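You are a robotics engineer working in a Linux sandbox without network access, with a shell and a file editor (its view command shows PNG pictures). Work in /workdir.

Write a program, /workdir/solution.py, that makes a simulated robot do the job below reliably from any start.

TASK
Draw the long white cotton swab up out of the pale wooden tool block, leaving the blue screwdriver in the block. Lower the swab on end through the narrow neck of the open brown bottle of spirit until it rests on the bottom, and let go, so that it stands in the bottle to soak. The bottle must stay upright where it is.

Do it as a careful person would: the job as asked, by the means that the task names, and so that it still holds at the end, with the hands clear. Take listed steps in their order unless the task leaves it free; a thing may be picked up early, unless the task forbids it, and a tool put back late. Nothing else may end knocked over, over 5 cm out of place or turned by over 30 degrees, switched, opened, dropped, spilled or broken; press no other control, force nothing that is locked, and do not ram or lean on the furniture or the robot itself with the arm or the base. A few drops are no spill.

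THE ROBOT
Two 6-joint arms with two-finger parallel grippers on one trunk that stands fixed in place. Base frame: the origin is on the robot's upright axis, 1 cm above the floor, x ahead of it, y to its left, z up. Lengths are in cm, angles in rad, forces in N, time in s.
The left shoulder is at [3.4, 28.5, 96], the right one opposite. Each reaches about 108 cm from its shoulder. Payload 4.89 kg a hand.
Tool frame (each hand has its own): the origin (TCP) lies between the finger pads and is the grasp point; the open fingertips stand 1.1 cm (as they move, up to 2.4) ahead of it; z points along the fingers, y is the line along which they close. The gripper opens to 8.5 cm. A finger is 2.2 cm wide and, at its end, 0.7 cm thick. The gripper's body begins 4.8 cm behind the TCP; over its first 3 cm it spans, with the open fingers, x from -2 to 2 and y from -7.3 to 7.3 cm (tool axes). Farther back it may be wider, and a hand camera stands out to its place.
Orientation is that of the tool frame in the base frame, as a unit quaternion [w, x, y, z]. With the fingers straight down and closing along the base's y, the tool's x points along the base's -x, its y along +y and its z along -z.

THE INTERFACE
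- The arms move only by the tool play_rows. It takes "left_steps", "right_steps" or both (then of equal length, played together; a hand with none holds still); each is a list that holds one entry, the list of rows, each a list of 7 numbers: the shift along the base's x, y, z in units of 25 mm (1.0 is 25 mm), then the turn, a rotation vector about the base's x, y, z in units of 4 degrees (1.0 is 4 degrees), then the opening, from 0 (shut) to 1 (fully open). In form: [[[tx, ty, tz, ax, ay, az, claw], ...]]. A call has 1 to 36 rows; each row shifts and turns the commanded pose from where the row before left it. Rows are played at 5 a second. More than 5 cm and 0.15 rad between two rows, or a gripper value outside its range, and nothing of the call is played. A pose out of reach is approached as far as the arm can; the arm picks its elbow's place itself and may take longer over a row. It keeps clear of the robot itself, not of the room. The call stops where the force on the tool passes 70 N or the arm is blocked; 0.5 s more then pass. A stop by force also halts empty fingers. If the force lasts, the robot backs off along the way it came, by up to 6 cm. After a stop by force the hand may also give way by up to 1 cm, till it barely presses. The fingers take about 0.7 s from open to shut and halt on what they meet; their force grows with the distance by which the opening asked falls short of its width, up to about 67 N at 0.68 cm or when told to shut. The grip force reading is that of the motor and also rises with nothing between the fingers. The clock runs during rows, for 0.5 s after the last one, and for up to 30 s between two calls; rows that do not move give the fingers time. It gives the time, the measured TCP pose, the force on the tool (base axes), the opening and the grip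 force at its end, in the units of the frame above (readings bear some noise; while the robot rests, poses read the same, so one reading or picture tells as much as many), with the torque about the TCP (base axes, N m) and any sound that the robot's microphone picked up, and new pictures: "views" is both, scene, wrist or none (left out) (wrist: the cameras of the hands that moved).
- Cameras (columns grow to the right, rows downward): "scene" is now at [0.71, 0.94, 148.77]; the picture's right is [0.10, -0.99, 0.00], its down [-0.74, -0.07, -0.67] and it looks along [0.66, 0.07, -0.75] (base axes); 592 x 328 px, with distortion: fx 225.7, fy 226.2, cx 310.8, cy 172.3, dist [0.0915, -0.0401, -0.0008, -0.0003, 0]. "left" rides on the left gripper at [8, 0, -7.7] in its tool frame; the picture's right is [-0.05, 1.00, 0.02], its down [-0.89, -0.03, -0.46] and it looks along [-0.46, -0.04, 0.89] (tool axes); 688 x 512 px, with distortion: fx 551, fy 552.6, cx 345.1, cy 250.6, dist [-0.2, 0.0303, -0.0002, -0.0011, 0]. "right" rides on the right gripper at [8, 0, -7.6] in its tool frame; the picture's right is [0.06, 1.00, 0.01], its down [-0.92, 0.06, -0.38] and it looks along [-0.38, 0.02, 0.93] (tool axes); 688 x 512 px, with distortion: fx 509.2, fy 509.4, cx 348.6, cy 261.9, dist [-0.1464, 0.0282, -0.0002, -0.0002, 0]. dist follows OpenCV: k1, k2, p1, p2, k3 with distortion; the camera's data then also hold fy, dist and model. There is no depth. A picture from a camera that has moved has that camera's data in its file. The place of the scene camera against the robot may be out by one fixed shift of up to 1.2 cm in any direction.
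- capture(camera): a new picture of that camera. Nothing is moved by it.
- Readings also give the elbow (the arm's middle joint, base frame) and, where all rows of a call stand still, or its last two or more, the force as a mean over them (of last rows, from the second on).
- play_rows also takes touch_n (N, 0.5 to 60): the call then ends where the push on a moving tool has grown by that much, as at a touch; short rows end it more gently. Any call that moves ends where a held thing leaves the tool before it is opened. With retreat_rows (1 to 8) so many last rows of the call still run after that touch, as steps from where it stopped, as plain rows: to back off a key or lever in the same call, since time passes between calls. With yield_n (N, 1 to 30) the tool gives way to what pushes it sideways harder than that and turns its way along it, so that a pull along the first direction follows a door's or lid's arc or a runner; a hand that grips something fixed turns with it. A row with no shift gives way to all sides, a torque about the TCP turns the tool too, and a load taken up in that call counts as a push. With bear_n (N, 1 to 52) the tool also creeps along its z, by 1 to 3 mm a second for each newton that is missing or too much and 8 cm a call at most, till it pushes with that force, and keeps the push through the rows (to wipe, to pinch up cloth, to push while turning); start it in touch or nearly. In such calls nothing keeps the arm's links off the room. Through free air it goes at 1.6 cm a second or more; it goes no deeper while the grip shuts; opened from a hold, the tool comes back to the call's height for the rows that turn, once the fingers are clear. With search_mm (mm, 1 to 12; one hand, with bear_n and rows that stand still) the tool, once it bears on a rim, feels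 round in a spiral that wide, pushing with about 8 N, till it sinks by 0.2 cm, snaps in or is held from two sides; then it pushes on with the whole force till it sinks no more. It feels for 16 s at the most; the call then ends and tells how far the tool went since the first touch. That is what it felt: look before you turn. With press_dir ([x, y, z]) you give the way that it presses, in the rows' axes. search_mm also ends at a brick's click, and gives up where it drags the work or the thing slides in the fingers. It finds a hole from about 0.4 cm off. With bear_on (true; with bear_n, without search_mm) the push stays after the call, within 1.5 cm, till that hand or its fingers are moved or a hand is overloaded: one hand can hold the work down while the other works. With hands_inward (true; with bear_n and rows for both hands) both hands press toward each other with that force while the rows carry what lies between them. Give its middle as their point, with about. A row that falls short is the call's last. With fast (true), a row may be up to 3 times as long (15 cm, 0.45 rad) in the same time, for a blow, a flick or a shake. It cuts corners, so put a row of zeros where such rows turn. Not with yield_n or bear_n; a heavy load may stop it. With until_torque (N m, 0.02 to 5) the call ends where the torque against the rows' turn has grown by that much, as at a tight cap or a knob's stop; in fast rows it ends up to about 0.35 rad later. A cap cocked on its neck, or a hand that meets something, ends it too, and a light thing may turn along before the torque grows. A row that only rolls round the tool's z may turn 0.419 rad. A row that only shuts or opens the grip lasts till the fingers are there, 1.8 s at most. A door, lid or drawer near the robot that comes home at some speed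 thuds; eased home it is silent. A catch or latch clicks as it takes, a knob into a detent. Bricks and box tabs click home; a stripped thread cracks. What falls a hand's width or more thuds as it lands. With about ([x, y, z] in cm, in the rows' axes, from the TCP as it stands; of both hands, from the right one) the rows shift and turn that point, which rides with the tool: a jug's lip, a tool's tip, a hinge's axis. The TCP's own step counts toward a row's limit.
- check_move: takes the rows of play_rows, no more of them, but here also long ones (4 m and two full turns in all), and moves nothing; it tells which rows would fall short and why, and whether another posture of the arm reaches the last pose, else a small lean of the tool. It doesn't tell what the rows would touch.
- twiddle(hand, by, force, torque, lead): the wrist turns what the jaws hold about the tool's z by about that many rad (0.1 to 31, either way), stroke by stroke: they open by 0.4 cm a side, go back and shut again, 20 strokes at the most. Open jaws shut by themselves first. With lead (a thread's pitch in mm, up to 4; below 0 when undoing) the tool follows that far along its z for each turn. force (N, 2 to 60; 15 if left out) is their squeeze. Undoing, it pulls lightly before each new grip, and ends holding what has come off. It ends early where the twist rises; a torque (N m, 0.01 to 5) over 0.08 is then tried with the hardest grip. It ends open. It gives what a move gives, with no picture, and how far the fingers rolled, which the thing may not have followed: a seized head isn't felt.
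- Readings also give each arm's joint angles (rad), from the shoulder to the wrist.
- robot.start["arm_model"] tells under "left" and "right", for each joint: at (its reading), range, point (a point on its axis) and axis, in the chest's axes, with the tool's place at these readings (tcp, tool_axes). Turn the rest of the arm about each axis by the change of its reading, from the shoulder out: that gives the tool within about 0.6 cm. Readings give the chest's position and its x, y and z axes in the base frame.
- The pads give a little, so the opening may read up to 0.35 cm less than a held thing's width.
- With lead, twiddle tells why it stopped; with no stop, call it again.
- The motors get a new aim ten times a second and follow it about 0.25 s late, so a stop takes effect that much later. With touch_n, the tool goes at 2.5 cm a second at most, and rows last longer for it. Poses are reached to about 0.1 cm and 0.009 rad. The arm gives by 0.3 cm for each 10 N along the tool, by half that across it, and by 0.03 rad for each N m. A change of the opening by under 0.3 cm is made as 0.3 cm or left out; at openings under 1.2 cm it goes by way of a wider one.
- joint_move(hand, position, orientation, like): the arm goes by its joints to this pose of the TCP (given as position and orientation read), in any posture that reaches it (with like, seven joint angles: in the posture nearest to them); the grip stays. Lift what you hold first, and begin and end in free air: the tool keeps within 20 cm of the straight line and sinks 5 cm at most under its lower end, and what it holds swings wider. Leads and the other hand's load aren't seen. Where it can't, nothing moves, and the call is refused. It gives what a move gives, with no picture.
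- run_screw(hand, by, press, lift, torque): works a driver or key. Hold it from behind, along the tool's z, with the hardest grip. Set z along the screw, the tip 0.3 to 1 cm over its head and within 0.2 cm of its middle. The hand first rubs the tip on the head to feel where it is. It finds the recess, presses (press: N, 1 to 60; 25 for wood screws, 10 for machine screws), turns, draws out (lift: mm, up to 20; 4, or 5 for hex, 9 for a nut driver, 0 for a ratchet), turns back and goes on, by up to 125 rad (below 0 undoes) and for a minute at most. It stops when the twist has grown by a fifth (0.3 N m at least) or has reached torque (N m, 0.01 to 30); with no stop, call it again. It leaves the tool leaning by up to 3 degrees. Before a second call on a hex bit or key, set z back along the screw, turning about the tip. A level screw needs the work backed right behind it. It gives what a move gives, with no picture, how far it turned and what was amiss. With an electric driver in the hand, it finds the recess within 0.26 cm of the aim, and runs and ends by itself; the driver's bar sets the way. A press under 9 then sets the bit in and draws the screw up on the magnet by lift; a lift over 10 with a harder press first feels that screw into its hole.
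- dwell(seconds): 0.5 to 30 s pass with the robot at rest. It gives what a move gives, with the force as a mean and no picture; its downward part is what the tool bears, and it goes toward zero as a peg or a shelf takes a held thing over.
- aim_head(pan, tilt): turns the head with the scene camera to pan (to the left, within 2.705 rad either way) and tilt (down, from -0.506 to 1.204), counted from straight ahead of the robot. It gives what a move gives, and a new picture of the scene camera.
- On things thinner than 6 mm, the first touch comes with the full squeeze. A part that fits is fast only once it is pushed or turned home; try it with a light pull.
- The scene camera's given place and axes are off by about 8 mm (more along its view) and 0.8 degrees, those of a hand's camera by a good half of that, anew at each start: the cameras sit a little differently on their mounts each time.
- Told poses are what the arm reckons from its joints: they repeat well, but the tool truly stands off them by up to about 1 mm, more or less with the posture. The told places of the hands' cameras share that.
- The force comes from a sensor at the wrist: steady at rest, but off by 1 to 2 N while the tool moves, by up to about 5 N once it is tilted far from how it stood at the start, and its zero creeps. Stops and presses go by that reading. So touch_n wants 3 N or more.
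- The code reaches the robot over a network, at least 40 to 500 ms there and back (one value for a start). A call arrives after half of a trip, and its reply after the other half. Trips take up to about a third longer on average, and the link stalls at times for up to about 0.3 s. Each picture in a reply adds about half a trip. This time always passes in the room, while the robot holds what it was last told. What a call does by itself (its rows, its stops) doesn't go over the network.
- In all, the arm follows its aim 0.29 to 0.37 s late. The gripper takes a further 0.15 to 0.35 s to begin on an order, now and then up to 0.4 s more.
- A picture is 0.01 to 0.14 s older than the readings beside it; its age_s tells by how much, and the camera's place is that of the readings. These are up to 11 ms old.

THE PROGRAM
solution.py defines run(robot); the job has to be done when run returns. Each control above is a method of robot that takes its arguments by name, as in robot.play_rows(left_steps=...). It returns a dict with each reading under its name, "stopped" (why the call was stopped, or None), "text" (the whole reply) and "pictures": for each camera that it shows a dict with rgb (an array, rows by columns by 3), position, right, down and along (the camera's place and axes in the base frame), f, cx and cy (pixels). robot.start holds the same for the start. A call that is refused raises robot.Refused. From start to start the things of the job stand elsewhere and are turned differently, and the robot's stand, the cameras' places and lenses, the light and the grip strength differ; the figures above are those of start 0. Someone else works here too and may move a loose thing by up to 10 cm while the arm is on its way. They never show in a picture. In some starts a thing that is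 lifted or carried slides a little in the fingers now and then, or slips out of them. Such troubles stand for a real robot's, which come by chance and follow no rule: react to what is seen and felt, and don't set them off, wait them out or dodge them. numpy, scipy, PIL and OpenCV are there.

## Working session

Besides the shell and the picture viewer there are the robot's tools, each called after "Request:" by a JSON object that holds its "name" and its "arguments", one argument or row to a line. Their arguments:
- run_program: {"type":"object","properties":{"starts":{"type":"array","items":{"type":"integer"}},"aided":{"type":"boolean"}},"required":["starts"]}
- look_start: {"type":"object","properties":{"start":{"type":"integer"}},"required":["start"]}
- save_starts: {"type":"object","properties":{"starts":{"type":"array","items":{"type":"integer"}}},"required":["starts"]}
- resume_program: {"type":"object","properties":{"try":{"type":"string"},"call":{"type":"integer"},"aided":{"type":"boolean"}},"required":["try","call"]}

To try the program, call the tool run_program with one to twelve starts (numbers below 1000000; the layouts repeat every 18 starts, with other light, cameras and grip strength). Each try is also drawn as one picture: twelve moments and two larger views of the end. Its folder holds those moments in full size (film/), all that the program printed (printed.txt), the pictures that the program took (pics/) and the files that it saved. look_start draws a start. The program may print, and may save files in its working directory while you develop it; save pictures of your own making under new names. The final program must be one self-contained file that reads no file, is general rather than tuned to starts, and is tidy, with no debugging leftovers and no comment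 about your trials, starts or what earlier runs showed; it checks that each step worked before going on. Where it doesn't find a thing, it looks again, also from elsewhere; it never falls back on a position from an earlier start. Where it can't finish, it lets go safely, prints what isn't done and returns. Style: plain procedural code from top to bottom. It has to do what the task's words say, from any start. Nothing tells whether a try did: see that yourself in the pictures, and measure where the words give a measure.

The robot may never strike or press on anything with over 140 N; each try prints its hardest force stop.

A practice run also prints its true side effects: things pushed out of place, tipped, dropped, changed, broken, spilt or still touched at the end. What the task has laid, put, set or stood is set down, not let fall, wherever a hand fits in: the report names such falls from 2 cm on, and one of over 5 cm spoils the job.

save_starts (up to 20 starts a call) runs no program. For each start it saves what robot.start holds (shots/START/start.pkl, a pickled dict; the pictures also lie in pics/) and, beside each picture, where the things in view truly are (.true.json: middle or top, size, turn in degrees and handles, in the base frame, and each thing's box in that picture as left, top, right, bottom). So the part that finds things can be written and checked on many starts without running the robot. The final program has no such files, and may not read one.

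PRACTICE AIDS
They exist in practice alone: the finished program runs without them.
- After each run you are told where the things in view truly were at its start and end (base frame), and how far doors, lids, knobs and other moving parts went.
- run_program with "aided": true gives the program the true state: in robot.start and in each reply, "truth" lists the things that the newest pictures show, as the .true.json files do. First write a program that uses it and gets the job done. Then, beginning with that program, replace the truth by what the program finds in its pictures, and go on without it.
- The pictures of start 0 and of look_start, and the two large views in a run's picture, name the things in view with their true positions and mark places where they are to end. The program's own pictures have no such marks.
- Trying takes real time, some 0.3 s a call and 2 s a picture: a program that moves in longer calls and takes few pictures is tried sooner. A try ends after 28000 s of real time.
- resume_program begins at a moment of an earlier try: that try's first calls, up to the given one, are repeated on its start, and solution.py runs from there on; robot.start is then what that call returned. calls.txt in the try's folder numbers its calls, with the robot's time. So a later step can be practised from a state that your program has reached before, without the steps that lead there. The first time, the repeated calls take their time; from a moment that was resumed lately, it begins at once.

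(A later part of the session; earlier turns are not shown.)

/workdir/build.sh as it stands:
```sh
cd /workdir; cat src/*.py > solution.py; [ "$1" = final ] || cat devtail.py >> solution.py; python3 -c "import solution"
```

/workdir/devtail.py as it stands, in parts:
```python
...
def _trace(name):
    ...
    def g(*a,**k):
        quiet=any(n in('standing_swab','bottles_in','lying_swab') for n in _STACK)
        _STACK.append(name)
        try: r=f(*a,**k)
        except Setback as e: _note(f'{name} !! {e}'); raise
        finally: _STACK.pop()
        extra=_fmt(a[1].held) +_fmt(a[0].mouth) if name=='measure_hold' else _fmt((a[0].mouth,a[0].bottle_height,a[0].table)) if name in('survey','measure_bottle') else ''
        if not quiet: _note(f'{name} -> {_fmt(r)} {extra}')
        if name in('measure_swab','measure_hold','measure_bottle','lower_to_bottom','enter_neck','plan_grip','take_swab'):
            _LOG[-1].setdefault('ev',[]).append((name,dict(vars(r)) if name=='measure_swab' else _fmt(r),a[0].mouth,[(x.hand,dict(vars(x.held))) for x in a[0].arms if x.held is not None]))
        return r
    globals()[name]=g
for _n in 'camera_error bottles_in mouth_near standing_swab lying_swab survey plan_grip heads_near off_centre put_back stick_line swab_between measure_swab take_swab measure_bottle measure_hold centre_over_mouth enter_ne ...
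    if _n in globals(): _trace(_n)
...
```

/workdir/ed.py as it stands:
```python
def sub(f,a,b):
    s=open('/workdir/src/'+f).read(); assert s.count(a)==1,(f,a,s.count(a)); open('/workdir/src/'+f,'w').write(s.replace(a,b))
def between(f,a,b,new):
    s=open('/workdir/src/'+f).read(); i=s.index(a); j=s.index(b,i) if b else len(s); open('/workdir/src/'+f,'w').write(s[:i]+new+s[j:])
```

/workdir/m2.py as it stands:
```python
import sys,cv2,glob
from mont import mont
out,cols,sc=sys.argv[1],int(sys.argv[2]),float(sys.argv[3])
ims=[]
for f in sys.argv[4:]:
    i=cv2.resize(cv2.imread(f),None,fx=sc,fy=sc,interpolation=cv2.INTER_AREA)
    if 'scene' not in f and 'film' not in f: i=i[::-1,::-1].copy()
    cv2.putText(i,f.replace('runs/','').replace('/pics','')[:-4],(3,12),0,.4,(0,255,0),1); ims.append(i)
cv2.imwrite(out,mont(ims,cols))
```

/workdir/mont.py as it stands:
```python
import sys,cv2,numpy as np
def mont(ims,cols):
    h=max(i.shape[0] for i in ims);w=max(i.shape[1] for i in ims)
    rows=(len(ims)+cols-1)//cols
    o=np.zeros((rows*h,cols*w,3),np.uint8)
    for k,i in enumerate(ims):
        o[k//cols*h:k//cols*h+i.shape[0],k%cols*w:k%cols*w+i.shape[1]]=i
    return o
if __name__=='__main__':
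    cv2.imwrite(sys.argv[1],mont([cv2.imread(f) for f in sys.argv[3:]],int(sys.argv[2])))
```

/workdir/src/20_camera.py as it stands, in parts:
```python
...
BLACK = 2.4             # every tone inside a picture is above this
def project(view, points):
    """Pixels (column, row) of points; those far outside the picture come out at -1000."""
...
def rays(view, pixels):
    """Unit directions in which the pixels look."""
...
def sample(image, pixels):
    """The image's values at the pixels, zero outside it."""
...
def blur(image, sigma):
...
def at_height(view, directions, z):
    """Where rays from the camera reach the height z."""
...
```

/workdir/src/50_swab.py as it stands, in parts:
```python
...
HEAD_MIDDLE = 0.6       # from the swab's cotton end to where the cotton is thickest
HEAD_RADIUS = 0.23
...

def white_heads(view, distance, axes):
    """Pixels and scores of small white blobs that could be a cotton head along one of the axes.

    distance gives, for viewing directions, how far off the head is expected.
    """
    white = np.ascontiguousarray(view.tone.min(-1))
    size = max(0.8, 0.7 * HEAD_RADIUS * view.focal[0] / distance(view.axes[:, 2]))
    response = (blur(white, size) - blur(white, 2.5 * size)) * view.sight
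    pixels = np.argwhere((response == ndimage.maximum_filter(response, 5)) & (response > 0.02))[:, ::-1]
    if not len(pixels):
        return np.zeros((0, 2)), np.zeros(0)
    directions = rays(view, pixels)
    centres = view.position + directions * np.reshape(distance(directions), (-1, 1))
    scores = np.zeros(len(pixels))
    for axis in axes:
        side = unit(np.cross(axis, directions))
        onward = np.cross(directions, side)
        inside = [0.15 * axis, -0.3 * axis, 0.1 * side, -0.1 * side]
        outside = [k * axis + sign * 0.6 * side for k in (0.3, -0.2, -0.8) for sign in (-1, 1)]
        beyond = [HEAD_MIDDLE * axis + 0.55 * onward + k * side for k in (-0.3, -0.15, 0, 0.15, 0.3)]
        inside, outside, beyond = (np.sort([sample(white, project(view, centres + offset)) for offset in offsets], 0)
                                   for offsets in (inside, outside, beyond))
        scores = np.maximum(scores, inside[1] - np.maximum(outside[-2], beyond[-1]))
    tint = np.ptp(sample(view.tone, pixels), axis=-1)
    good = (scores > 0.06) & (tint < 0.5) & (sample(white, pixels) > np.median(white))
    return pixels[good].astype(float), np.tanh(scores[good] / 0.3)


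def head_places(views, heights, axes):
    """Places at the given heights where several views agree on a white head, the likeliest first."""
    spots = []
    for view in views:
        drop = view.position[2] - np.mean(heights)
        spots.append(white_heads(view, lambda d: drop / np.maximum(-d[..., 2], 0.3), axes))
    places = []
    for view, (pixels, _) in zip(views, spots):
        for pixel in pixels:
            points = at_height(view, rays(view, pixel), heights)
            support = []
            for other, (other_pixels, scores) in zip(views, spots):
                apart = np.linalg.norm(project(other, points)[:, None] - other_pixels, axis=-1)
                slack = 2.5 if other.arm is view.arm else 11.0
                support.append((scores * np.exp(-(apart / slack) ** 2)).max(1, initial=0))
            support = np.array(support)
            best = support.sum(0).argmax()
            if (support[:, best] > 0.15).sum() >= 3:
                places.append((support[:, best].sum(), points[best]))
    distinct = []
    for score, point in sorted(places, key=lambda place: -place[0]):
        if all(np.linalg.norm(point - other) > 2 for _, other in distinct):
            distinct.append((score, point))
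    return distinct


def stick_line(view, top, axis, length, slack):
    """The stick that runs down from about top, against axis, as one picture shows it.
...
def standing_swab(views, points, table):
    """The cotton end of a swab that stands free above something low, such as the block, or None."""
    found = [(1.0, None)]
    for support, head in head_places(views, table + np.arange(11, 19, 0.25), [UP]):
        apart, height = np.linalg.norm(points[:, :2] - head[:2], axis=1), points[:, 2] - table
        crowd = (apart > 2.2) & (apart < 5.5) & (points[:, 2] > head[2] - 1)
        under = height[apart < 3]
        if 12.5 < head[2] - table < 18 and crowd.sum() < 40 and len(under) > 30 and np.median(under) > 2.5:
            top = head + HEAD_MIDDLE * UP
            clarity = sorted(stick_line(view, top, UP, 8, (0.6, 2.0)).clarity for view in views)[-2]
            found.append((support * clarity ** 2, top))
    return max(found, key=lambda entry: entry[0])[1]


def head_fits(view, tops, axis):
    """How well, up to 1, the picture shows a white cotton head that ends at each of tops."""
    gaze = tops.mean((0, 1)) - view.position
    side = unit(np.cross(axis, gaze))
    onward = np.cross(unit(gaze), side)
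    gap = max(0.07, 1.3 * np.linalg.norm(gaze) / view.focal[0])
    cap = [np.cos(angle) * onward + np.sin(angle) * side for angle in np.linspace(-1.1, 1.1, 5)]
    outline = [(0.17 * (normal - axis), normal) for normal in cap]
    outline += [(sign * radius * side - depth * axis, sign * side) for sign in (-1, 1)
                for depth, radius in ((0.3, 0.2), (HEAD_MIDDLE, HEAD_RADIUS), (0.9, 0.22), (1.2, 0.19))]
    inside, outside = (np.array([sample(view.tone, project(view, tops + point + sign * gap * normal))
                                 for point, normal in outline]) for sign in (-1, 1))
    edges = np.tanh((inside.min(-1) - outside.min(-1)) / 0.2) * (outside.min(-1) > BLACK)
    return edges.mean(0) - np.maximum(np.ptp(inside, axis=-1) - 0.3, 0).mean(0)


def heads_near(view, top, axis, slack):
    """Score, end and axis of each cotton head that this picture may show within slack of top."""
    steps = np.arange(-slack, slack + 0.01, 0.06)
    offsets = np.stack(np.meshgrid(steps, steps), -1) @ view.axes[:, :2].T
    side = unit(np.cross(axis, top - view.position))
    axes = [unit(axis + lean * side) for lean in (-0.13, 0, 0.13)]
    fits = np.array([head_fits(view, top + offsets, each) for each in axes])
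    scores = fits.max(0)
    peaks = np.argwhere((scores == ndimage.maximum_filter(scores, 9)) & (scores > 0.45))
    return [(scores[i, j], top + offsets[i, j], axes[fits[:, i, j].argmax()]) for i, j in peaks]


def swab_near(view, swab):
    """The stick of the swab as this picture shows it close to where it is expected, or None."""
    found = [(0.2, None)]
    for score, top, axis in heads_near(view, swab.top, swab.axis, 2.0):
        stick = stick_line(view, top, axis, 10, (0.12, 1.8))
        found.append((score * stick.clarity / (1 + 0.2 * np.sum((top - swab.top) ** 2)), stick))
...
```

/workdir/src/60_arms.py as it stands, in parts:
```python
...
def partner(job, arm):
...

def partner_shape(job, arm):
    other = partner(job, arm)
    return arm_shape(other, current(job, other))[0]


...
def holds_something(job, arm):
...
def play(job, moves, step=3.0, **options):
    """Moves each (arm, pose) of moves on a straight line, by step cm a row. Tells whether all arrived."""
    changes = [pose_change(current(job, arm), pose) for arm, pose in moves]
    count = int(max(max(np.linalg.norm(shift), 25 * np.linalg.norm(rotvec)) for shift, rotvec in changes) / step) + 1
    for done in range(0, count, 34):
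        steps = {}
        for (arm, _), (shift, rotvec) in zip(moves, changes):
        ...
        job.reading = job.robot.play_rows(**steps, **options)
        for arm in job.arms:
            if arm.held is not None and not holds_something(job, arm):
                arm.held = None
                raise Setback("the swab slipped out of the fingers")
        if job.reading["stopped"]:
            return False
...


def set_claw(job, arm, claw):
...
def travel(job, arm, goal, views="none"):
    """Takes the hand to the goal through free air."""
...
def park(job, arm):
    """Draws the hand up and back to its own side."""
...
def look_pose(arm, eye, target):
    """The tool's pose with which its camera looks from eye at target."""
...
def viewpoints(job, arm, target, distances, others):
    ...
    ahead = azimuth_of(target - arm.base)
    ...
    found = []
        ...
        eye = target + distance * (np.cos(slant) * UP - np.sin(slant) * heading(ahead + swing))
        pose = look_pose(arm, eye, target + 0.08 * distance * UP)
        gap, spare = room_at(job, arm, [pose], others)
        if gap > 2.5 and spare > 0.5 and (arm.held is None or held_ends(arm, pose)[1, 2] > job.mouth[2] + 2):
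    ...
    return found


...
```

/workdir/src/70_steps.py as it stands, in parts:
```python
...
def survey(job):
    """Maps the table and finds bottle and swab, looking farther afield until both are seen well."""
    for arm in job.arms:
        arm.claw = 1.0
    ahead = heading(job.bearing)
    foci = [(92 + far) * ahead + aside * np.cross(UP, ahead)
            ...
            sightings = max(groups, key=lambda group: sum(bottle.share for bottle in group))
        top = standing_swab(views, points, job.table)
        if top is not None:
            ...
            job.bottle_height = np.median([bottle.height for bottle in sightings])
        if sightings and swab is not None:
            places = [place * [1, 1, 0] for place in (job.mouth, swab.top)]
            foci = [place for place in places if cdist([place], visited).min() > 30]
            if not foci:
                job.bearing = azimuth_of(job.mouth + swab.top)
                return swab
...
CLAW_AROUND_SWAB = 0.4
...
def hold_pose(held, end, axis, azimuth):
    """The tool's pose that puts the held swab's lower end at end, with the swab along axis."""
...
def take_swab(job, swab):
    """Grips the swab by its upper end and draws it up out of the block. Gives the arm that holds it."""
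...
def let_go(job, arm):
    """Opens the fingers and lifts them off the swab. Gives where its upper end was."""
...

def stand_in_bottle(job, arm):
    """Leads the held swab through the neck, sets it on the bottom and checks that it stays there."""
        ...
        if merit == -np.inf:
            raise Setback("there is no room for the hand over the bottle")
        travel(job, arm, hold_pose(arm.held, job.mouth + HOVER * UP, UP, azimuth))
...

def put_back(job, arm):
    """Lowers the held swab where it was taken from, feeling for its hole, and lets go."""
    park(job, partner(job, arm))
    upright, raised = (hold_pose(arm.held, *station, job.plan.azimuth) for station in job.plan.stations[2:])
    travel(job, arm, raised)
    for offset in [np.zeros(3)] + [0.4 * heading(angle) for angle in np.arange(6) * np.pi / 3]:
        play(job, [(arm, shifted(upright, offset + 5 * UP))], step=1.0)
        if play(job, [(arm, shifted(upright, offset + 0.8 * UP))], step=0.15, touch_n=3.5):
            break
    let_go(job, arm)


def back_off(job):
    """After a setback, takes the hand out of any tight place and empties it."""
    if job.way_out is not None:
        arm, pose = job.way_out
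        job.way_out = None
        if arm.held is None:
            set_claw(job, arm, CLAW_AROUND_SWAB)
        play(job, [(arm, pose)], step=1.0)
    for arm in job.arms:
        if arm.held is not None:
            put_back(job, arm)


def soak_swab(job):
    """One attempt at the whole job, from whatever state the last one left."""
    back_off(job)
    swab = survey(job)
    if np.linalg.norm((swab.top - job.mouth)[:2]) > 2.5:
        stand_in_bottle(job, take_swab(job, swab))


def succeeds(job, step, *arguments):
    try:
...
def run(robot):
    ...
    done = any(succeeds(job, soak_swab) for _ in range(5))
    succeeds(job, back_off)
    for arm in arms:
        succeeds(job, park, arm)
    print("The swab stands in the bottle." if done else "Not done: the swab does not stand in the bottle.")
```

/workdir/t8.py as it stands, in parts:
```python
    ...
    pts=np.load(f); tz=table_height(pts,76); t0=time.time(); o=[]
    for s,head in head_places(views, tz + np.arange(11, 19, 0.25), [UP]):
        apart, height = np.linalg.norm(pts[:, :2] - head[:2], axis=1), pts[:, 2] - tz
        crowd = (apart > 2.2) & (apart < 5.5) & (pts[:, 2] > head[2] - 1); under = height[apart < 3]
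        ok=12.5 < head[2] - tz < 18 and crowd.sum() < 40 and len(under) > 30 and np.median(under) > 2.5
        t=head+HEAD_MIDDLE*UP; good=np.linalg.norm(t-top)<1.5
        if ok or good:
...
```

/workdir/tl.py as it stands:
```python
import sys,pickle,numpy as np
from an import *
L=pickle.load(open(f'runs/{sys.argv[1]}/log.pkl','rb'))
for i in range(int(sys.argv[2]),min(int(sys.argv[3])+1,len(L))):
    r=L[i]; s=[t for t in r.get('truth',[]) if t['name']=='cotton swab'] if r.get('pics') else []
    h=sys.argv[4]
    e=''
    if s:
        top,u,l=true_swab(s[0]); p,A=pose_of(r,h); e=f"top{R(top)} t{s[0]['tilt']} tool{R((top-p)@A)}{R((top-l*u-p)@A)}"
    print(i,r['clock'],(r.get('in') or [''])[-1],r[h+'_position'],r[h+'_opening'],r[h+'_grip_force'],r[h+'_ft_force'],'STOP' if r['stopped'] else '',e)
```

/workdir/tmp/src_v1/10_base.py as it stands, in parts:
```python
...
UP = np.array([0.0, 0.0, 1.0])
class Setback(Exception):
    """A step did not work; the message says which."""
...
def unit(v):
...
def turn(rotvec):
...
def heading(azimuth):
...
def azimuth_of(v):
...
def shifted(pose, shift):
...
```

```bash
cd /workdir && cp src/50_swab.py tmp/50_swab_b.py && python3 - <<'E'
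from ed import *
between('50_swab.py',"def head_fits(","def heads_near(","")
between('50_swab.py',"def white_heads(","    places = []\n",'''def head_fits(view, tops, axis):
    """How well, up to 1, the picture shows a white cotton head that ends at each of tops."""
    gaze = tops - view.position
    side = unit(np.cross(axis, gaze))
    onward = np.cross(unit(gaze), side)
    gap = np.maximum(0.07, 1.3 * np.linalg.norm(gaze, axis=-1, keepdims=True) / view.focal[0])
    cap = [np.cos(angle) * onward + np.sin(angle) * side for angle in np.linspace(-1.1, 1.1, 5)]
    outline = [(0.17 * (normal - axis), normal) for normal in cap]
    outline += [(sign * radius * side - depth * axis, sign * side) for sign in (-1, 1)
                for depth, radius in ((0.3, 0.2), (HEAD_MIDDLE, HEAD_RADIUS), (0.9, 0.22), (1.2, 0.19))]
    inside, outside = (np.array([sample(view.tone, project(view, tops + point + sign * gap * normal))
                                 for point, normal in outline]) for sign in (-1, 1))
    edges = np.tanh((inside.min(-1) - outside.min(-1)) / 0.2) * (outside.min(-1) > BLACK)
    return edges.mean(0) - np.maximum(np.ptp(inside, axis=-1) - 0.3, 0).mean(0)


def white_heads(view, height):
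    """Pixels and scores of what could be the upper end of an upright cotton head at about this height."""
    white = np.ascontiguousarray(view.tone.min(-1))
    response = (blur(white, 1.3) - blur(white, 3.2)) * view.sight
    pixels = np.argwhere((response == ndimage.maximum_filter(response, 5)) & (response > 0.02))[:, ::-1]
    if not len(pixels):
        return np.zeros((0, 2)), np.zeros(0)
    tops = at_height(view, rays(view, pixels), height)[:, None] + np.outer(np.arange(0.15, 1.3, 0.15), UP)
    fits = head_fits(view, tops, UP)
    good = np.flatnonzero(fits.max(1) > 0.55)
    return project(view, tops[good, fits[good].argmax(1)]), fits[good].max(1) ** 2


def head_places(views, heights):
    """Places at the given heights where several views agree on a white head, the likeliest first."""
    spots = [white_heads(view, np.mean(heights)) for view in views]
''')
between('50_swab.py',"    for support, head in head_places(","    return max(found",'''    for support, top in head_places(views, table + np.arange(11, 20, 0.25)):
        apart, height = np.linalg.norm(points[:, :2] - top[:2], axis=1), points[:, 2] - table
        crowd = (apart > 2.2) & (apart < 5.5) & (points[:, 2] > top[2] - 1.5)
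        under = height[apart < 3]
        if 12.5 < top[2] - table < 18.5 and crowd.sum() < 40 and len(under) > 30 and np.median(under) > 2.5:
            clarity = sorted(stick_line(view, top, UP, 8, (0.6, 2.0)).clarity for view in views)[-2]
            found.append((support * clarity ** 2, top))
''')
s=open('t8.py').read().replace(", [UP]):","):").replace("t=head+HEAD_MIDDLE*UP","t=head").replace("arange(11, 19","arange(11, 20").replace("< 18 and","< 18.5 and")
open('t8.py','w').write(s)
E
python3 t8.py 007 008 009 | sed 's/ cr[0-9]* u[0-9]* [0-9.]*//'
```

```text
007_start0 *[-0.0, 0.2, -0.1] 5.1x1.00 | 3.1x1.00 | 3.1x0.98 | 1.5x0.99
008_start1 *[-0.7, 0.3, 0.2] 5.5x0.95 | 3.9x0.86 | 3.2x0.94 | 2.2x0.31 | 1.1x0.44
008_start2 *[0.3, -0.1, -0.5] 5.8x0.97 | 3.6x0.97 | 3.1x0.97
008_start3 *[-0.3, 0.4, -0.0] 5.6x0.97 | 3.2x0.97 | 2.9x0.28 | 2.7x0.88 | 1.7x0.39 | 1.5x0.33 | 1.1x0.25 | 0.9x0.28
008_start4 *[0.1, 0.4, -0.6] 5.5x1.00 | 3.6x0.99 | 2.5x0.39 | 1.8x0.35 | 1.7x0.99
008_start5 *[0.1, -0.1, 0.1] 4.8x0.99
008_start6 *[0.1, -0.3, -0.6] 4.9x0.99 | 3.9x0.95 | 3.0x0.94 | 1.7x0.98 | 1.3x0.76 | 1.0x0.95
008_start7 *[-0.5, 0.1, 0.7] 5.3x1.00 | 4.0x0.98 | 3.3x1.00 | 2.7x0.36 | 1.5x0.26
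008_start8 *[-0.4, 0.2, 0.4] 5.6x1.00 | 5.2x0.98 | 2.4x0.45 | 1.6x0.34 | 1.3x0.52
008_start9 *[0.3, -0.1, -0.1] 5.8x0.99 | 3.4x0.99 | 1.5x0.23
009_start8 *[-0.2, 0.3, 0.7] 5.7x1.00 | 4.9x0.99 | 1.7x0.38
009_start10 *[0.2, 0.3, -0.1] 2.9x0.84
009_start11 *[0.4, -0.2, -0.3] 5.4x0.99 | 3.6x0.99 | 1.3x0.23
009_start12 *[0.1, -0.1, 0.3] 4.9x0.99 | 2.9x0.99 | 2.1x0.99
009_start13 *[0.4, 0.1, 0.1] 5.3x0.77 | 3.5x0.68 | 3.1x0.66 | 1.8x0.25 | 1.7x0.53 | 1.2x0.22
009_start14  4.0x0.98 |*[0.2, -0.1, -0.0] 3.8x0.99 | 2.9x0.96 | 1.7x0.98
009_start15 *[-0.3, 0.3, 0.3] 5.4x0.97 | 3.5x0.98 | 1.2x0.98
009_start16 *[-0.8, -0.0, 0.6] 5.7x1.00 | 3.8x0.99 | 3.6x1.00 | 3.0x0.96 | 1.9x0.27 | 1.8x0.94 | 1.2x0.59
009_start17 *[0.2, 0.3, -0.4] 5.2x0.98
009_start18 *[-0.8, 0.1, 1.2] 5.6x0.99 | 3.7x0.99 | 3.7x0.97 | 2.1x0.38
009_start19 *[-0.1, 0.1, 0.2] 4.5x1.00 | 3.6x0.91 | 3.4x0.91 | 2.5x0.32
009_start20 *[-0.1, -0.1, 0.3] 5.7x0.98 | 3.3x0.98 | 2.4x0.35
1.773146390914917
```

```bash
cd /workdir && cp tmp/50_swab_b.py src/50_swab.py && sed -i 's/(scores > 0.45))/(scores > 0.6))/' src/50_swab.py && sed -i "s/in('standing_swab','bottles_in','lying_swab')/in('standing_swab','bottles_in','lying_swab','swab_near')/; s/'camera_error bottles_in/'camera_error swab_near bottles_in/" devtail.py && sh build.sh
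```

```text
(no output)
```

Request:
{"name": "run_program", "arguments": {
  "starts": [3,8,21,22,23,24,25,26],
  "aided": true
}}

```text
start 3: the program ran to its end; ended at 109 s after 33 calls; force stops 0; side effects: none; picture: runs/010_start3/film.png
truly, at the start (base frame, cm): cotton swab middle [84.4, 9.5, 90.6], turned 122.0 degrees; spirit bottle top [79.9, -6.5, 82.4], turned -17.0 degrees; spirit bottle middle [79.9, -6.5, 88.8], turned -17.0 degrees; yellow polishing cloth middle [57.9, 47.2, 82.1], its own corners [[43.3, 46.6, 82.1], [58.0, 32.9, 82.1], [71.8, 47.6, 82.1], [57.1, 61.3, 82.1]], 100% lying open
truly, at the end (base frame, cm): cotton swab middle [79.5, -6.2, 90.5], turned 121.0 degrees; spirit bottle top [79.9, -6.5, 82.4], turned -17.0 degrees
truly, parts that move: black enamel lighter snuffer lid turns from 0 (shut) to 95 (open) degrees: -0 at the start, -0 to -0 on the way, -0 at the end
The swab stands in the bottle.

start 8: the program ran to its end; ended at 122 s after 35 calls; force stops 0; side effects: none; picture: runs/010_start8/film.png
truly, at the start (base frame, cm): cotton swab middle [70.5, -54.5, 88.0], turned 111.0 degrees; spirit bottle top [65.8, -94.0, 80.0], turned 132.0 degrees; book middle [53.4, -60.3, 89.9], turned -4.0 degrees
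truly, at the end (base frame, cm): cotton swab middle [65.6, -93.6, 87.9], turned 116.0 degrees; spirit bottle top [65.8, -94.0, 80.0], turned 132.0 degrees; book middle [53.4, -60.3, 89.9], turned -4.0 degrees
truly, parts that move: chrome diamond lighter snuffer lid turns from 0 (shut) to 95 (open) degrees: -0 at the start, -0 to -0 on the way, -0 at the end; chrome diamond lighter roller turns from 0 (shut) to 360 (open) degrees: 0 at the start, 0 to 0 on the way, 0 at the end
The swab stands in the bottle.

start 21: the program ran to its end; ended at 110 s after 32 calls; force stops 0; side effects: none; picture: runs/010_start21/film.png
truly, at the start (base frame, cm): cotton swab middle [84.4, 9.5, 90.6], turned 122.0 degrees; spirit bottle top [79.9, -6.5, 82.4], turned -17.0 degrees; spirit bottle middle [79.9, -6.5, 88.8], turned -17.0 degrees; yellow polishing cloth middle [57.9, 47.2, 82.1], its own corners [[43.3, 46.6, 82.1], [58.0, 32.9, 82.1], [71.8, 47.6, 82.1], [57.1, 61.3, 82.1]], 100% lying open; toothbrush middle [81.9, 25.8, 82.9], turned 71.0 degrees
truly, at the end (base frame, cm): cotton swab middle [80.0, -7.0, 90.5], turned 111.0 degrees; spirit bottle top [79.9, -6.5, 82.4], turned -17.0 degrees
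The swab stands in the bottle.

start 22: the program ran to its end; ended at 108 s after 32 calls; force stops 0; side effects: none; picture: runs/010_start22/film.png
truly, at the start (base frame, cm): cotton swab middle [91.0, 0.5, 89.0], turned 153.0 degrees; spirit bottle top [96.5, -21.8, 80.8], turned 4.0 degrees; book middle [74.6, -10.1, 91.0], turned -162.0 degrees; toothbrush middle [86.8, 17.0, 81.3], turned 5.0 degrees; yellow polishing cloth middle [68.5, 42.9, 80.4], its own corners [[53.9, 44.3, 80.5], [66.6, 28.7, 80.4], [82.3, 41.4, 80.5], [69.7, 57.0, 80.4]], 100% lying open; small screwdriver middle [96.0, 9.5, 87.4], turned -14.0 degrees; wooden tool block middle [93.1, 5.3, 82.5], turned -34.0 degrees; felt polishing block middle [88.2, 38.3, 81.8], turned -36.0 degrees
truly, at the end (base frame, cm): cotton swab middle [96.4, -21.4, 88.8], turned -171.0 degrees; spirit bottle top [96.5, -21.8, 80.8], turned 4.0 degrees
The swab stands in the bottle.

start 23: the program ran to its end; ended at 116 s after 35 calls; force stops 0; side effects: none; picture: runs/010_start23/film.png
truly, at the start (base frame, cm): cotton swab middle [94.8, -1.2, 81.4], turned 120.0 degrees; spirit bottle top [92.5, -35.1, 74.0], turned -100.0 degrees; yellow polishing cloth middle [75.5, 35.5, 73.7], its own corners [[62.4, 37.0, 73.7], [73.6, 22.8, 73.7], [87.9, 34.0, 73.7], [76.7, 48.2, 73.7]], 100% lying open
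truly, at the end (base frame, cm): cotton swab middle [92.7, -34.7, 81.3], turned 100.0 degrees; spirit bottle top [92.5, -35.1, 74.0], turned -100.0 degrees
truly, parts that move: black enamel lighter snuffer lid turns from 0 (shut) to 95 (open) degrees: -0 at the start, -0 to -0 on the way, -0 at the end
The swab stands in the bottle.

start 24: the program ran to its end; ended at 100 s after 32 calls; force stops 0; side effects: none; picture: runs/010_start24/film.png
truly, at the start (base frame, cm): cotton swab middle [88.6, 22.6, 87.2], turned 126.0 degrees; spirit bottle top [84.7, 1.7, 79.2], turned 119.0 degrees; book middle [67.5, 20.1, 88.9], turned 156.0 degrees; yellow polishing cloth middle [60.2, 56.5, 78.8], its own corners [[46.0, 55.1, 78.9], [61.1, 42.6, 78.8], [73.8, 57.7, 78.9], [58.6, 70.2, 78.9]], 100% lying open; felt polishing block middle [80.0, 55.4, 80.2], turned -31.0 degrees; toothbrush middle [83.7, 36.2, 79.7], turned 41.0 degrees; polish tin lid middle [85.0, 62.1, 80.5], turned -40.0 degrees; filling cradle middle [90.3, 52.9, 80.3], turned -40.0 degrees; metal polish tin middle [85.0, 62.1, 79.7], turned -40.0 degrees; spirit bottle middle [84.7, 1.7, 85.4], turned 119.0 degrees; small screwdriver middle [96.2, 29.1, 85.6], turned -34.0 degrees; brass barley lighter snuffer lid middle [86.3, 73.9, 86.5], turned to -0.0 degrees (shut 0.0, open 95.0); wooden tool block middle [92.2, 26.2, 80.9], turned -54.0 degrees; brass barley lighter middle [86.8, 73.7, 83.6], turned -52.0 degrees; ribbed steel lighter roller middle [90.7, 70.8, 84.5], turned to 0.0 degrees (shut 0.0, open 360.0)
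truly, at the end (base frame, cm): cotton swab middle [85.1, 1.5, 87.0], turned 141.0 degrees; spirit bottle top [84.7, 1.7, 79.2], turned 119.0 degrees; book middle [67.5, 20.1, 88.9], turned 156.0 degrees
truly, parts that move: brass barley lighter snuffer lid turns from 0 (shut) to 95 (open) degrees: -0 at the start, -0 to -0 on the way, -0 at the end; ribbed steel lighter roller turns from 0 (shut) to 360 (open) degrees: 0 at the start, 0 to 0 on the way, 0 at the end
The swab stands in the bottle.

start 25: the program ran to its end; ended at 404 s after 112 calls; force stops 0; side effects: none; picture: runs/010_start25/film.png
truly, at the start (base frame, cm): cotton swab middle [90.3, 1.6, 87.8], turned 141.0 degrees; spirit bottle top [76.4, -1.5, 79.8], turned -115.0 degrees; book middle [92.4, -15.9, 91.9], turned -45.0 degrees; pen pot middle [70.2, 21.4, 84.5], turned -177.0 degrees; spirit bottle middle [76.4, -1.5, 86.0], turned -115.0 degrees; yellow polishing cloth middle [66.4, 42.3, 79.4], its own corners [[52.1, 43.0, 79.5], [65.3, 28.3, 79.4], [80.1, 41.5, 79.5], [66.9, 56.2, 79.4]], 100% lying open; toothbrush middle [83.9, 15.7, 80.2], turned 42.0 degrees
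truly, at the end (base frame, cm): cotton swab middle [97.6, -2.3, 81.7], turned -3.0 degrees; spirit bottle top [76.4, -1.5, 79.8], turned -115.0 degrees; pen pot middle [70.2, 21.4, 84.5], turned -177.0 degrees
Setback: the bottle was not seen clearly from close by.
Setback: the swab was not seen clearly from close by.
Setback: the swab was not seen clearly from close by.
Setback: the swab was not seen clearly from close by.
Setback: the swab was not seen clearly from close by.
Not done: the swab does not stand in the bottle.

start 26: the program ran to its end; ended at 129 s after 35 calls; force stops 0; side effects: none; picture: runs/010_start26/film.png
truly, at the start (base frame, cm): book middle [53.4, -60.3, 89.9], turned -4.0 degrees; yellow polishing cloth middle [76.5, -7.8, 79.7], its own corners [[65.6, 1.6, 79.7], [67.0, -18.1, 79.7], [86.8, -16.7, 79.7], [85.3, 2.9, 79.7]], 100% lying open; wooden tool block middle [74.9, -51.9, 81.7], turned -68.0 degrees
truly, at the end (base frame, cm): cotton swab middle [65.8, -93.6, 87.9], turned 108.0 degrees; spirit bottle top [65.8, -94.0, 80.0], turned 132.0 degrees; book middle [53.4, -60.3, 89.9], turned -4.0 degrees
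truly, parts that move: chrome diamond lighter snuffer lid turns from 0 (shut) to 95 (open) degrees: -0 at the start, -0 to -0 on the way, -0 at the end; chrome diamond lighter roller turns from 0 (shut) to 360 (open) degrees: 0 at the start, 0 to 0 on the way, 0 at the end
The swab stands in the bottle.
```

```bash
cd /workdir && python3 an.py 010 | sed 's/The swab stands in the bottle/OK/' | cut -c1-220; sed -n '/take_swab ->/,/put_back/p' runs/010_start25/notes.txt | cut -c1-170 | head -40; ls runs/010_start25/pics/*.png | sed -n '16,26p' | xargs -n1 basename | tr '\n' ' '; python3 m2.py tmp/a.png 3 0.6 $(ls runs/010_start25/pics/*.png | sed -n '16,21p')
```

```text
010_start3 t=109 n=34 merit=7.27 arm=left sw[0.0,0.0,-0.1] 0° mo[0.1,0.0,-0.2] hov[0.1,0.0]t179 ez-0.2 hov[0.0,0.2]t179 ez-0.2 F[-0.4] tilt[34] | OK.
010_start8 t=122 n=36 merit=7.73 arm=right sw[-0.0,0.1,0.2] 0° mo[0.0,0.1,0.3] hov[0.2,-0.1]t179 ez0.1 hov[0.1,0.0]t180 ez0.1 F[1.1] tilt[19] | OK.
010_start21 t=109 n=33 merit=7.22 arm=left sw[-0.1,0.1,0.2] 0° mo[0.0,-0.1,0.2] hov[0.1,-0.2]t180 ez0.2 hov[-0.1,-0.2]t180 ez0.1 F[0.0] tilt[36] | OK.
010_start22 t=108 n=33 merit=5.01 arm=right sw[-0.1,0.1,-0.1] 1° mo[0.0,-0.1,0.1] hov[0.0,-0.2]t180 ez0.1 hov[-0.1,-0.1]t180 ez0.0 F[3.6] tilt[40] | OK.
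010_start23 t=116 n=36 merit=6.63 arm=right sw[0.0,-0.2,0.0] 1° mo[-0.1,-0.3,0.1] hov[0.0,-0.4]t179 ez0.1 hov[0.1,-0.2]t179 ez-0.0 F[1.0] tilt[35] | OK.
010_start24 t=100 n=33 merit=7.29 arm=left sw[-0.0,-0.0,0.2] 0° mo[0.1,0.1,0.2] hov[0.1,0.1]t180 ez0.1 hov[0.1,0.1]t180 ez0.1 F[0.3] tilt[30] | OK.
010_start25 t=404 n=113 merit=6.77 arm=left sw[-0.0,-0.0,0.0] 0° | Setback: the bottle was not seen clearly from close by. / Setback: the swab was not seen clearly from close by. / Setback: the swab was not seen clearly 
010_start26 t=129 n=36 merit=7.80 arm=right sw[0.0,0.0,0.1] 1° mo[-0.1,-0.0,0.2] hov[-0.1,-0.1]t180 ez0.0 hov[0.0,-0.2]t180 ez0.1 F[1.2] tilt[20] | OK.
[15] take_swab -> left 
[17] bottles_in -> () 
[18] bottles_in -> ({view=view:left mouth=[76.19, -1.31, 92.69] height=13.18 share=0.80}) 
[19] bottles_in -> () 
[20] bottles_in -> () 
[21] bottles_in -> () 
[22] bottles_in -> () 
[23] bottles_in -> () 
[24] bottles_in -> ({view=view:left mouth=[76.15, -1.21, 92.79] height=13.15 share=0.78}) 
[25] bottles_in -> () 
[26] bottles_in -> () 
[27] bottles_in -> () 
[28] bottles_in -> () 
[28] measure_bottle !! the bottle was not seen clearly from close by
[32] t=102.5 STOP [(0.36, [-1.1, 0.9, 1.6]), (8.53, [-0.2, 0.6, 0.4])] ["stopped in row 17 (left hand): the force on the tool changed by as much as was asked; the command
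[34] t=107.8 STOP [(0.36, [-0.7, 1.0, 1.7]), (8.53, [-0.3, 0.5, 0.6])] ["stopped in row 16 (left hand): the force on the tool changed by as much as was asked; the command
[36] t=113.2 STOP [(0.36, [-0.8, 0.8, 1.6]), (8.53, [-0.2, 0.4, 0.3])] ["stopped in row 16 (left hand): the force on the tool changed by as much as was asked; the command
[38] t=118.5 STOP [(0.36, [-0.6, 1.1, 2.0]), (8.53, [-0.2, 0.4, 0.4])] ["stopped in row 16 (left hand): the force on the tool changed by as much as was asked; the command
[40] t=123.8 STOP [(0.36, [-0.8, 0.7, 1.5]), (8.53, [0.1, 0.4, 0.5])] ["stopped in row 16 (left hand): the force on the tool changed by as much as was asked; the commande
[42] t=129.1 STOP [(0.36, [-0.8, 0.6, 1.8]), (8.53, [-0.1, 0.4, 0.5])] ["stopped in row 16 (left hand): the force on the tool changed by as much as was asked; the command
[44] t=134.4 STOP [(0.36, [-0.7, 0.7, 1.5]), (8.53, [-0.1, 0.5, 0.3])] ["stopped in row 16 (left hand): the force on the tool changed by as much as was asked; the command
[45] t=136.6 STOP [(4.28, [-0.9, 1.0, 0.9]), (8.53, [-0.2, 0.4, 0.3])] ['heard: thud']
[46] let_go -> [89.88, 1.79, 99.29] 
[46] put_back -> None 
023_left.png 025_left.png 027_left.png 028_left.png 030_left.png 031_left.png 033_left.png 034_left.png 036_left.png 037_left.png 039_left.png 
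```

View /workdir/tmp/a.png

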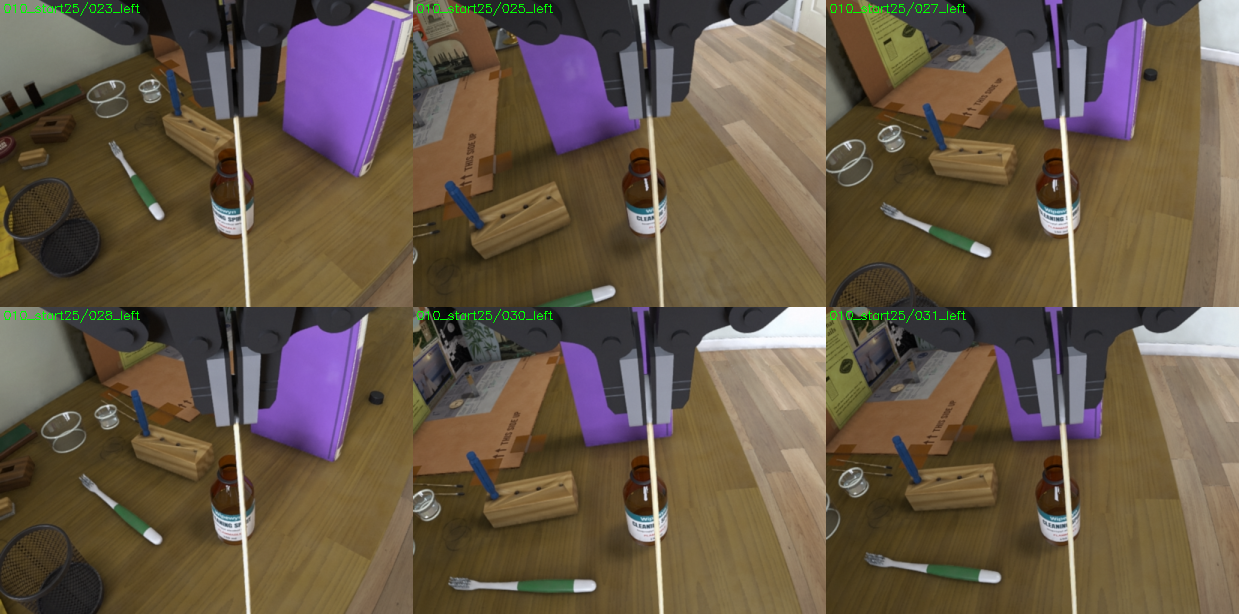

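```bash
cd /workdir && python3 t3.py 010 | sed 's/, /,/g'; python3 tl.py 010_start25 13 34 left | cut -c1-170; for s in 3 8 21 22 23 24 26; do echo $s; sed -n '/centre_over_mouth/,$p' runs/010_start$s/notes.txt | grep "mouth_near\|off_c\|STOP" | cut -c1-75 | sed 's/mouth_near ->//' | tr '\n' ' '; done
```

```text
010_start3 [16][4.4,0.1,7.3]o0.49g32 [18][4.4,0.0,7.5]o0.49g32
010_start8 [20][2.5,-0.1,8.5]o0.48g68
010_start21 [16][4.4,-0.1,7.8]o0.4g83
010_start22 [16][5.0,-0.0,7.1]o0.47g43
010_start23 [20][3.9,0.1,6.9]o0.4g82
010_start24 [17][3.8,-0.0,7.9]o0.49g32
010_start25 [17][4.7,-0.0,7.1]o0.36g47 [25][4.8,-0.0,7.0]o0.36g47
010_start26 [20][2.6,0.1,8.3]o0.48g87
13 40.7 take_swab [90.56, 1.14, 96.41] 0.4 47.7 [-0.9, 0.8, 0.7]  
14 43.1 take_swab [88.95, 2.49, 96.9] 0.4 47.9 [-0.6, 1.1, 0.8]  
15 47.2 take_swab [89.02, 2.5, 111.87] 0.36 46.9 [-0.8, 1.2, -0.1]  
16 50.1 measure_bottle [75.79, -0.7, 115.85] 0.36 46.3 [-1.3, 0.6, 0.3]  
17 52.9 measure_bottle [62.64, -3.94, 111.19] 0.36 46.7 [-1.0, 0.4, 0.0]  top[63.2, -4.8, 110.4] t160 tool[-0.1, -0.9, 0.9][9.4, 0.9, 13.3]
18 57.9 measure_bottle [69.63, 10.79, 111.17] 0.36 47.2 [0.2, 0.0, 0.7]  top[68.8, 10.1, 110.4] t160 tool[-0.0, -1.0, 0.8][9.4, 0.8, 13.3]
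19 61.5 measure_bottle [63.3, 3.75, 111.31] 0.36 46.9 [-0.4, 1.0, 0.3]  top[63.2, 2.8, 110.6] t160 tool[-0.1, -1.0, 0.7][9.5, 0.8, 13.2]
20 63.9 measure_bottle [62.41, 0.0, 111.25] 0.36 46.3 [-1.1, 1.0, 0.4]  top[62.7, -0.9, 110.5] t159 tool[-0.1, -0.8, 0.9][9.7, 0.8, 13.1]
21 67.5 measure_bottle [66.66, 8.58, 111.23] 0.36 47.1 [0.2, 0.6, 0.9]  top[66.3, 7.8, 110.5] t159 tool[-0.1, -0.8, 0.8][9.7, 0.8, 13.1]
22 69.6 measure_bottle [65.34, 7.12, 111.22] 0.36 47.1 [-0.1, 1.2, 0.6]  top[64.8, 6.1, 110.5] t159 tool[-0.0, -1.1, 0.8][9.6, 1.1, 13.1]
23 73.7 measure_bottle [62.57, -3.78, 111.34] 0.36 46.4 [-1.1, 0.5, -0.1]  top[63.0, -4.8, 110.6] t159 tool[0.0, -1.1, 0.8][9.6, 1.0, 13.2]
24 78.5 measure_bottle [69.81, 10.91, 111.32] 0.36 47.4 [0.2, 0.3, 1.1]  top[68.9, 10.2, 110.6] t159 tool[-0.0, -1.1, 0.8][9.6, 0.9, 13.1]
25 82.0 measure_bottle [63.3, 3.85, 111.43] 0.36 47.0 [-0.2, 0.7, 0.6]  top[63.2, 2.9, 110.7] t159 tool[-0.0, -0.9, 0.8][9.7, 0.9, 13.1]
26 84.5 measure_bottle [62.37, 0.16, 111.41] 0.36 46.2 [-0.9, 0.8, 0.4]  top[62.4, -0.8, 110.7] t159 tool[0.0, -1.0, 0.8][9.8, 0.9, 13.1]
27 87.8 measure_bottle [65.37, 7.2, 111.38] 0.36 46.9 [-0.2, -0.3, 0.6]  top[65.0, 6.3, 110.7] t159 tool[-0.0, -0.9, 0.8][9.7, 0.9, 13.0]
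28 89.8 measure_bottle [66.54, 8.66, 111.36] 0.36 46.9 [-0.2, -0.1, 0.7]  top[66.1, 7.8, 110.7] t159 tool[-0.1, -0.9, 0.7][9.7, 0.8, 13.0]
29 91.7 put_back [66.58, 8.64, 111.39] 0.36 46.6 [-0.5, -0.4, 0.9]  
30 95.2 put_back [89.0, 2.41, 111.86] 0.36 47.0 [-1.0, 1.2, 0.6]  
31 98.6 put_back [89.03, 2.42, 101.88] 0.36 46.4 [-0.9, 0.8, 1.0]  
32 102.5 put_back [89.01, 2.46, 99.89] 0.36 46.5 [-1.1, 0.9, 1.6] STOP 
33 104.1 put_back [89.41, 2.43, 101.78] 0.36 47.0 [-0.9, 0.9, 0.0]  
34 107.8 put_back [89.39, 2.46, 99.9] 0.36 46.9 [-0.7, 1.0, 1.7] STOP 
3
[25]  [79.67, -6.29, 95.69]  [25]  [79.83, -6.36, 95.62]  [25] off_centre -> 0.12  [27] t=93.0 STOP [(0.49, [0.7, -0.2, -0.3]), (8.48, [-0.1, -0.2, 2.2])] ["s [28] t=94.5 STOP [(0.49, [0.8, -0.1, -0.4]), (8.48, [-0.1, -0.1, 2.1])] ["s [31]  [79.72, -6.3, 95.65]  8
[27]  [65.62, -94.63, 92.68]  [27]  [65.78, -93.91, 93.13]  [27] off_centre -> 0.12  [29] t=106.9 STOP [(8.52, [-2.3, -1.3, -1.5]), (0.48, [0.2, 0.1, 1.5])] ["s [30] t=108.3 STOP [(8.52, [-2.1, -1.4, -1.6]), (0.48, [0.0, 0.2, 1.1])] ["s [33]  [65.55, -94.12, 92.89]  21
[24]  [79.89, -6.42, 95.72]  [24]  [79.98, -6.56, 95.52]  [24] off_centre -> 0.30  [26] t=92.2 STOP [(0.4, [0.0, 1.9, -0.1]), (8.48, [0.3, 0.2, -0.4])] ["stop [27] t=93.9 STOP [(0.4, [0.3, 1.9, 0.0]), (8.48, [0.1, 0.4, -0.2])] ["stopp [30]  [79.98, -6.48, 95.72]  22
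[24]  [96.4, -21.9, 93.79]  [24]  [96.39, -21.88, 93.94]  [24] off_centre -> 0.11  [26] t=91.0 STOP [(8.53, [-1.4, 2.4, -1.3]), (0.47, [1.7, 1.6, 3.0])] ["sto [27] t=92.5 STOP [(8.53, [-1.8, 2.1, -0.9]), (0.47, [1.4, 1.4, 3.6])] ["sto [30]  [96.38, -21.86, 93.82]  23
[27]  [92.61, -35.41, 85.98]  [27]  [92.55, -35.27, 85.81]  [27] off_centre -> 0.12  [29] t=99.2 STOP [(8.53, [2.2, 1.5, 2.4]), (0.4, [0.1, -0.2, 0.4])] ["stopp [30] t=100.6 STOP [(8.53, [2.4, 1.5, 2.5]), (0.4, [0.4, 0.1, 1.0])] ["stopp [33]  [92.61, -35.39, 85.99]  24
[24]  [84.63, 1.82, 92.24]  [24]  [84.74, 1.8, 92.09]  [24] off_centre -> 0.05  [26] t=84.3 STOP [(0.49, [1.1, 0.4, 0.4]), (8.51, [-0.6, 0.7, -0.4])] ["sto [27] t=85.7 STOP [(0.49, [1.4, 0.2, 0.3]), (8.51, [-0.7, 0.5, -0.2])] ["sto [30]  [84.58, 1.87, 92.27]  26
[27]  [64.94, -94.05, 92.7]  [27]  [65.73, -94.04, 92.89]  [27] off_centre -> 0.11  [29] t=112.2 STOP [(8.51, [-1.2, 2.6, 0.9]), (0.48, [0.2, -0.2, 1.0])] ["st [30] t=114.0 STOP [(8.51, [-1.5, 3.0, 0.9]), (0.48, [0.4, 0.3, 1.2])] ["sto [33]  [64.94, -94.08, 92.7]  
```

```bash
cd /workdir && python3 - <<'E'
from ed import *
sub('60_arms.py','''        pose = look_pose(arm, eye, target + 0.08 * distance * UP)
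''','''        past_swab = 0 if arm.held is None else 0.05 * UP - np.copysign(0.2, swing) * heading(ahead + swing + np.pi / 2)
        pose = look_pose(arm, eye, target + distance * (0.08 * UP + past_swab))
''')
sub('60_arms.py','''def partner_shape(''','''def holder(job):
    return next((arm for arm in job.arms if arm.held is not None), None)


def partner_shape(''')
sub('60_arms.py','''        for arm in job.arms:
            if arm.held is not None and not holds_something(job, arm):
                arm.held = None
                raise Setback("the swab slipped out of the fingers")
''','''        if holder(job) is not None and not holds_something(job, holder(job)):
            holder(job).held = None
            raise Setback("the swab slipped out of the fingers")
''')
sub('70_steps.py','''    """Maps the table and finds bottle and swab, looking farther afield until both are seen well."""
    for arm in job.arms:
        arm.claw = 1.0
''','''    """Maps the table and finds the bottle and, unless it is held, the swab, looking farther afield if need be."""
    for arm in job.arms:
        arm.claw = 1.0 if arm.held is None else 0.0
''')
sub('70_steps.py',"top = standing_swab(views, points, job.table)","top = None if holder(job) else standing_swab(views, points, job.table)")
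sub('70_steps.py','''        if sightings and swab is not None:
            places = [place * [1, 1, 0] for place in (job.mouth, swab.top)]
''','''        if sightings and (swab or holder(job)):
            places = np.array([job.mouth, swab.top] if swab else [job.mouth]) * [1, 1, 0]
''')
sub('70_steps.py',"azimuth_of(job.mouth + swab.top)","azimuth_of(places.sum(0))")
sub('70_steps.py','''            raise Setback("there is no room for the hand over the bottle")''','''            put_back(job, arm)
            raise Setback("with that grip there is no room for the hand over the bottle")''')
between('70_steps.py',"def put_back(","def back_off(","")
sub('70_steps.py',"def stand_in_bottle(",'''def put_back(job, arm):
    """Lowers the held swab where it was taken from, feeling for its hole, and lets go."""
    park(job, partner(job, arm))
    upright, raised = (hold_pose(arm.held, *station, job.plan.azimuth) for station in job.plan.stations[2:])
    travel(job, arm, raised)
    offsets = sorted(product(np.linspace(-1, 1, 7), (0, -0.3, 0.3), [0]), key=lambda o: abs(o[0]) + 2.5 * abs(o[1]))
    for offset in offsets @ turn(job.plan.azimuth * UP).T:
        play(job, [(arm, shifted(upright, offset + 4.2 * UP))], step=1.0)
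        if play(job, [(arm, shifted(upright, offset + 0.5 * UP))], step=0.15, touch_n=3):
            break
    let_go(job, arm)


def stand_in_bottle(''')
between('70_steps.py',"def back_off(","def succeeds(",'''def back_off(job):
    """After a setback, takes the hand out of any tight place."""
    if job.way_out is not None:
        arm, pose = job.way_out
        job.way_out = None
        if arm.held is None:
            set_claw(job, arm, CLAW_AROUND_SWAB)
        play(job, [(arm, pose)], step=1.0)


def soak_swab(job):
    """One attempt at the whole job, from whatever state the last one left."""
    back_off(job)
    swab = survey(job)
    if holder(job):
        stand_in_bottle(job, holder(job))
    elif np.linalg.norm((swab.top - job.mouth)[:2]) > 2.5:
        stand_in_bottle(job, take_swab(job, swab))


''')
sub('70_steps.py','''    succeeds(job, back_off)
''','''    succeeds(job, back_off)
    if holder(job):
        succeeds(job, put_back, holder(job))
''')
E
sh build.sh
```

```text
(no output)
```

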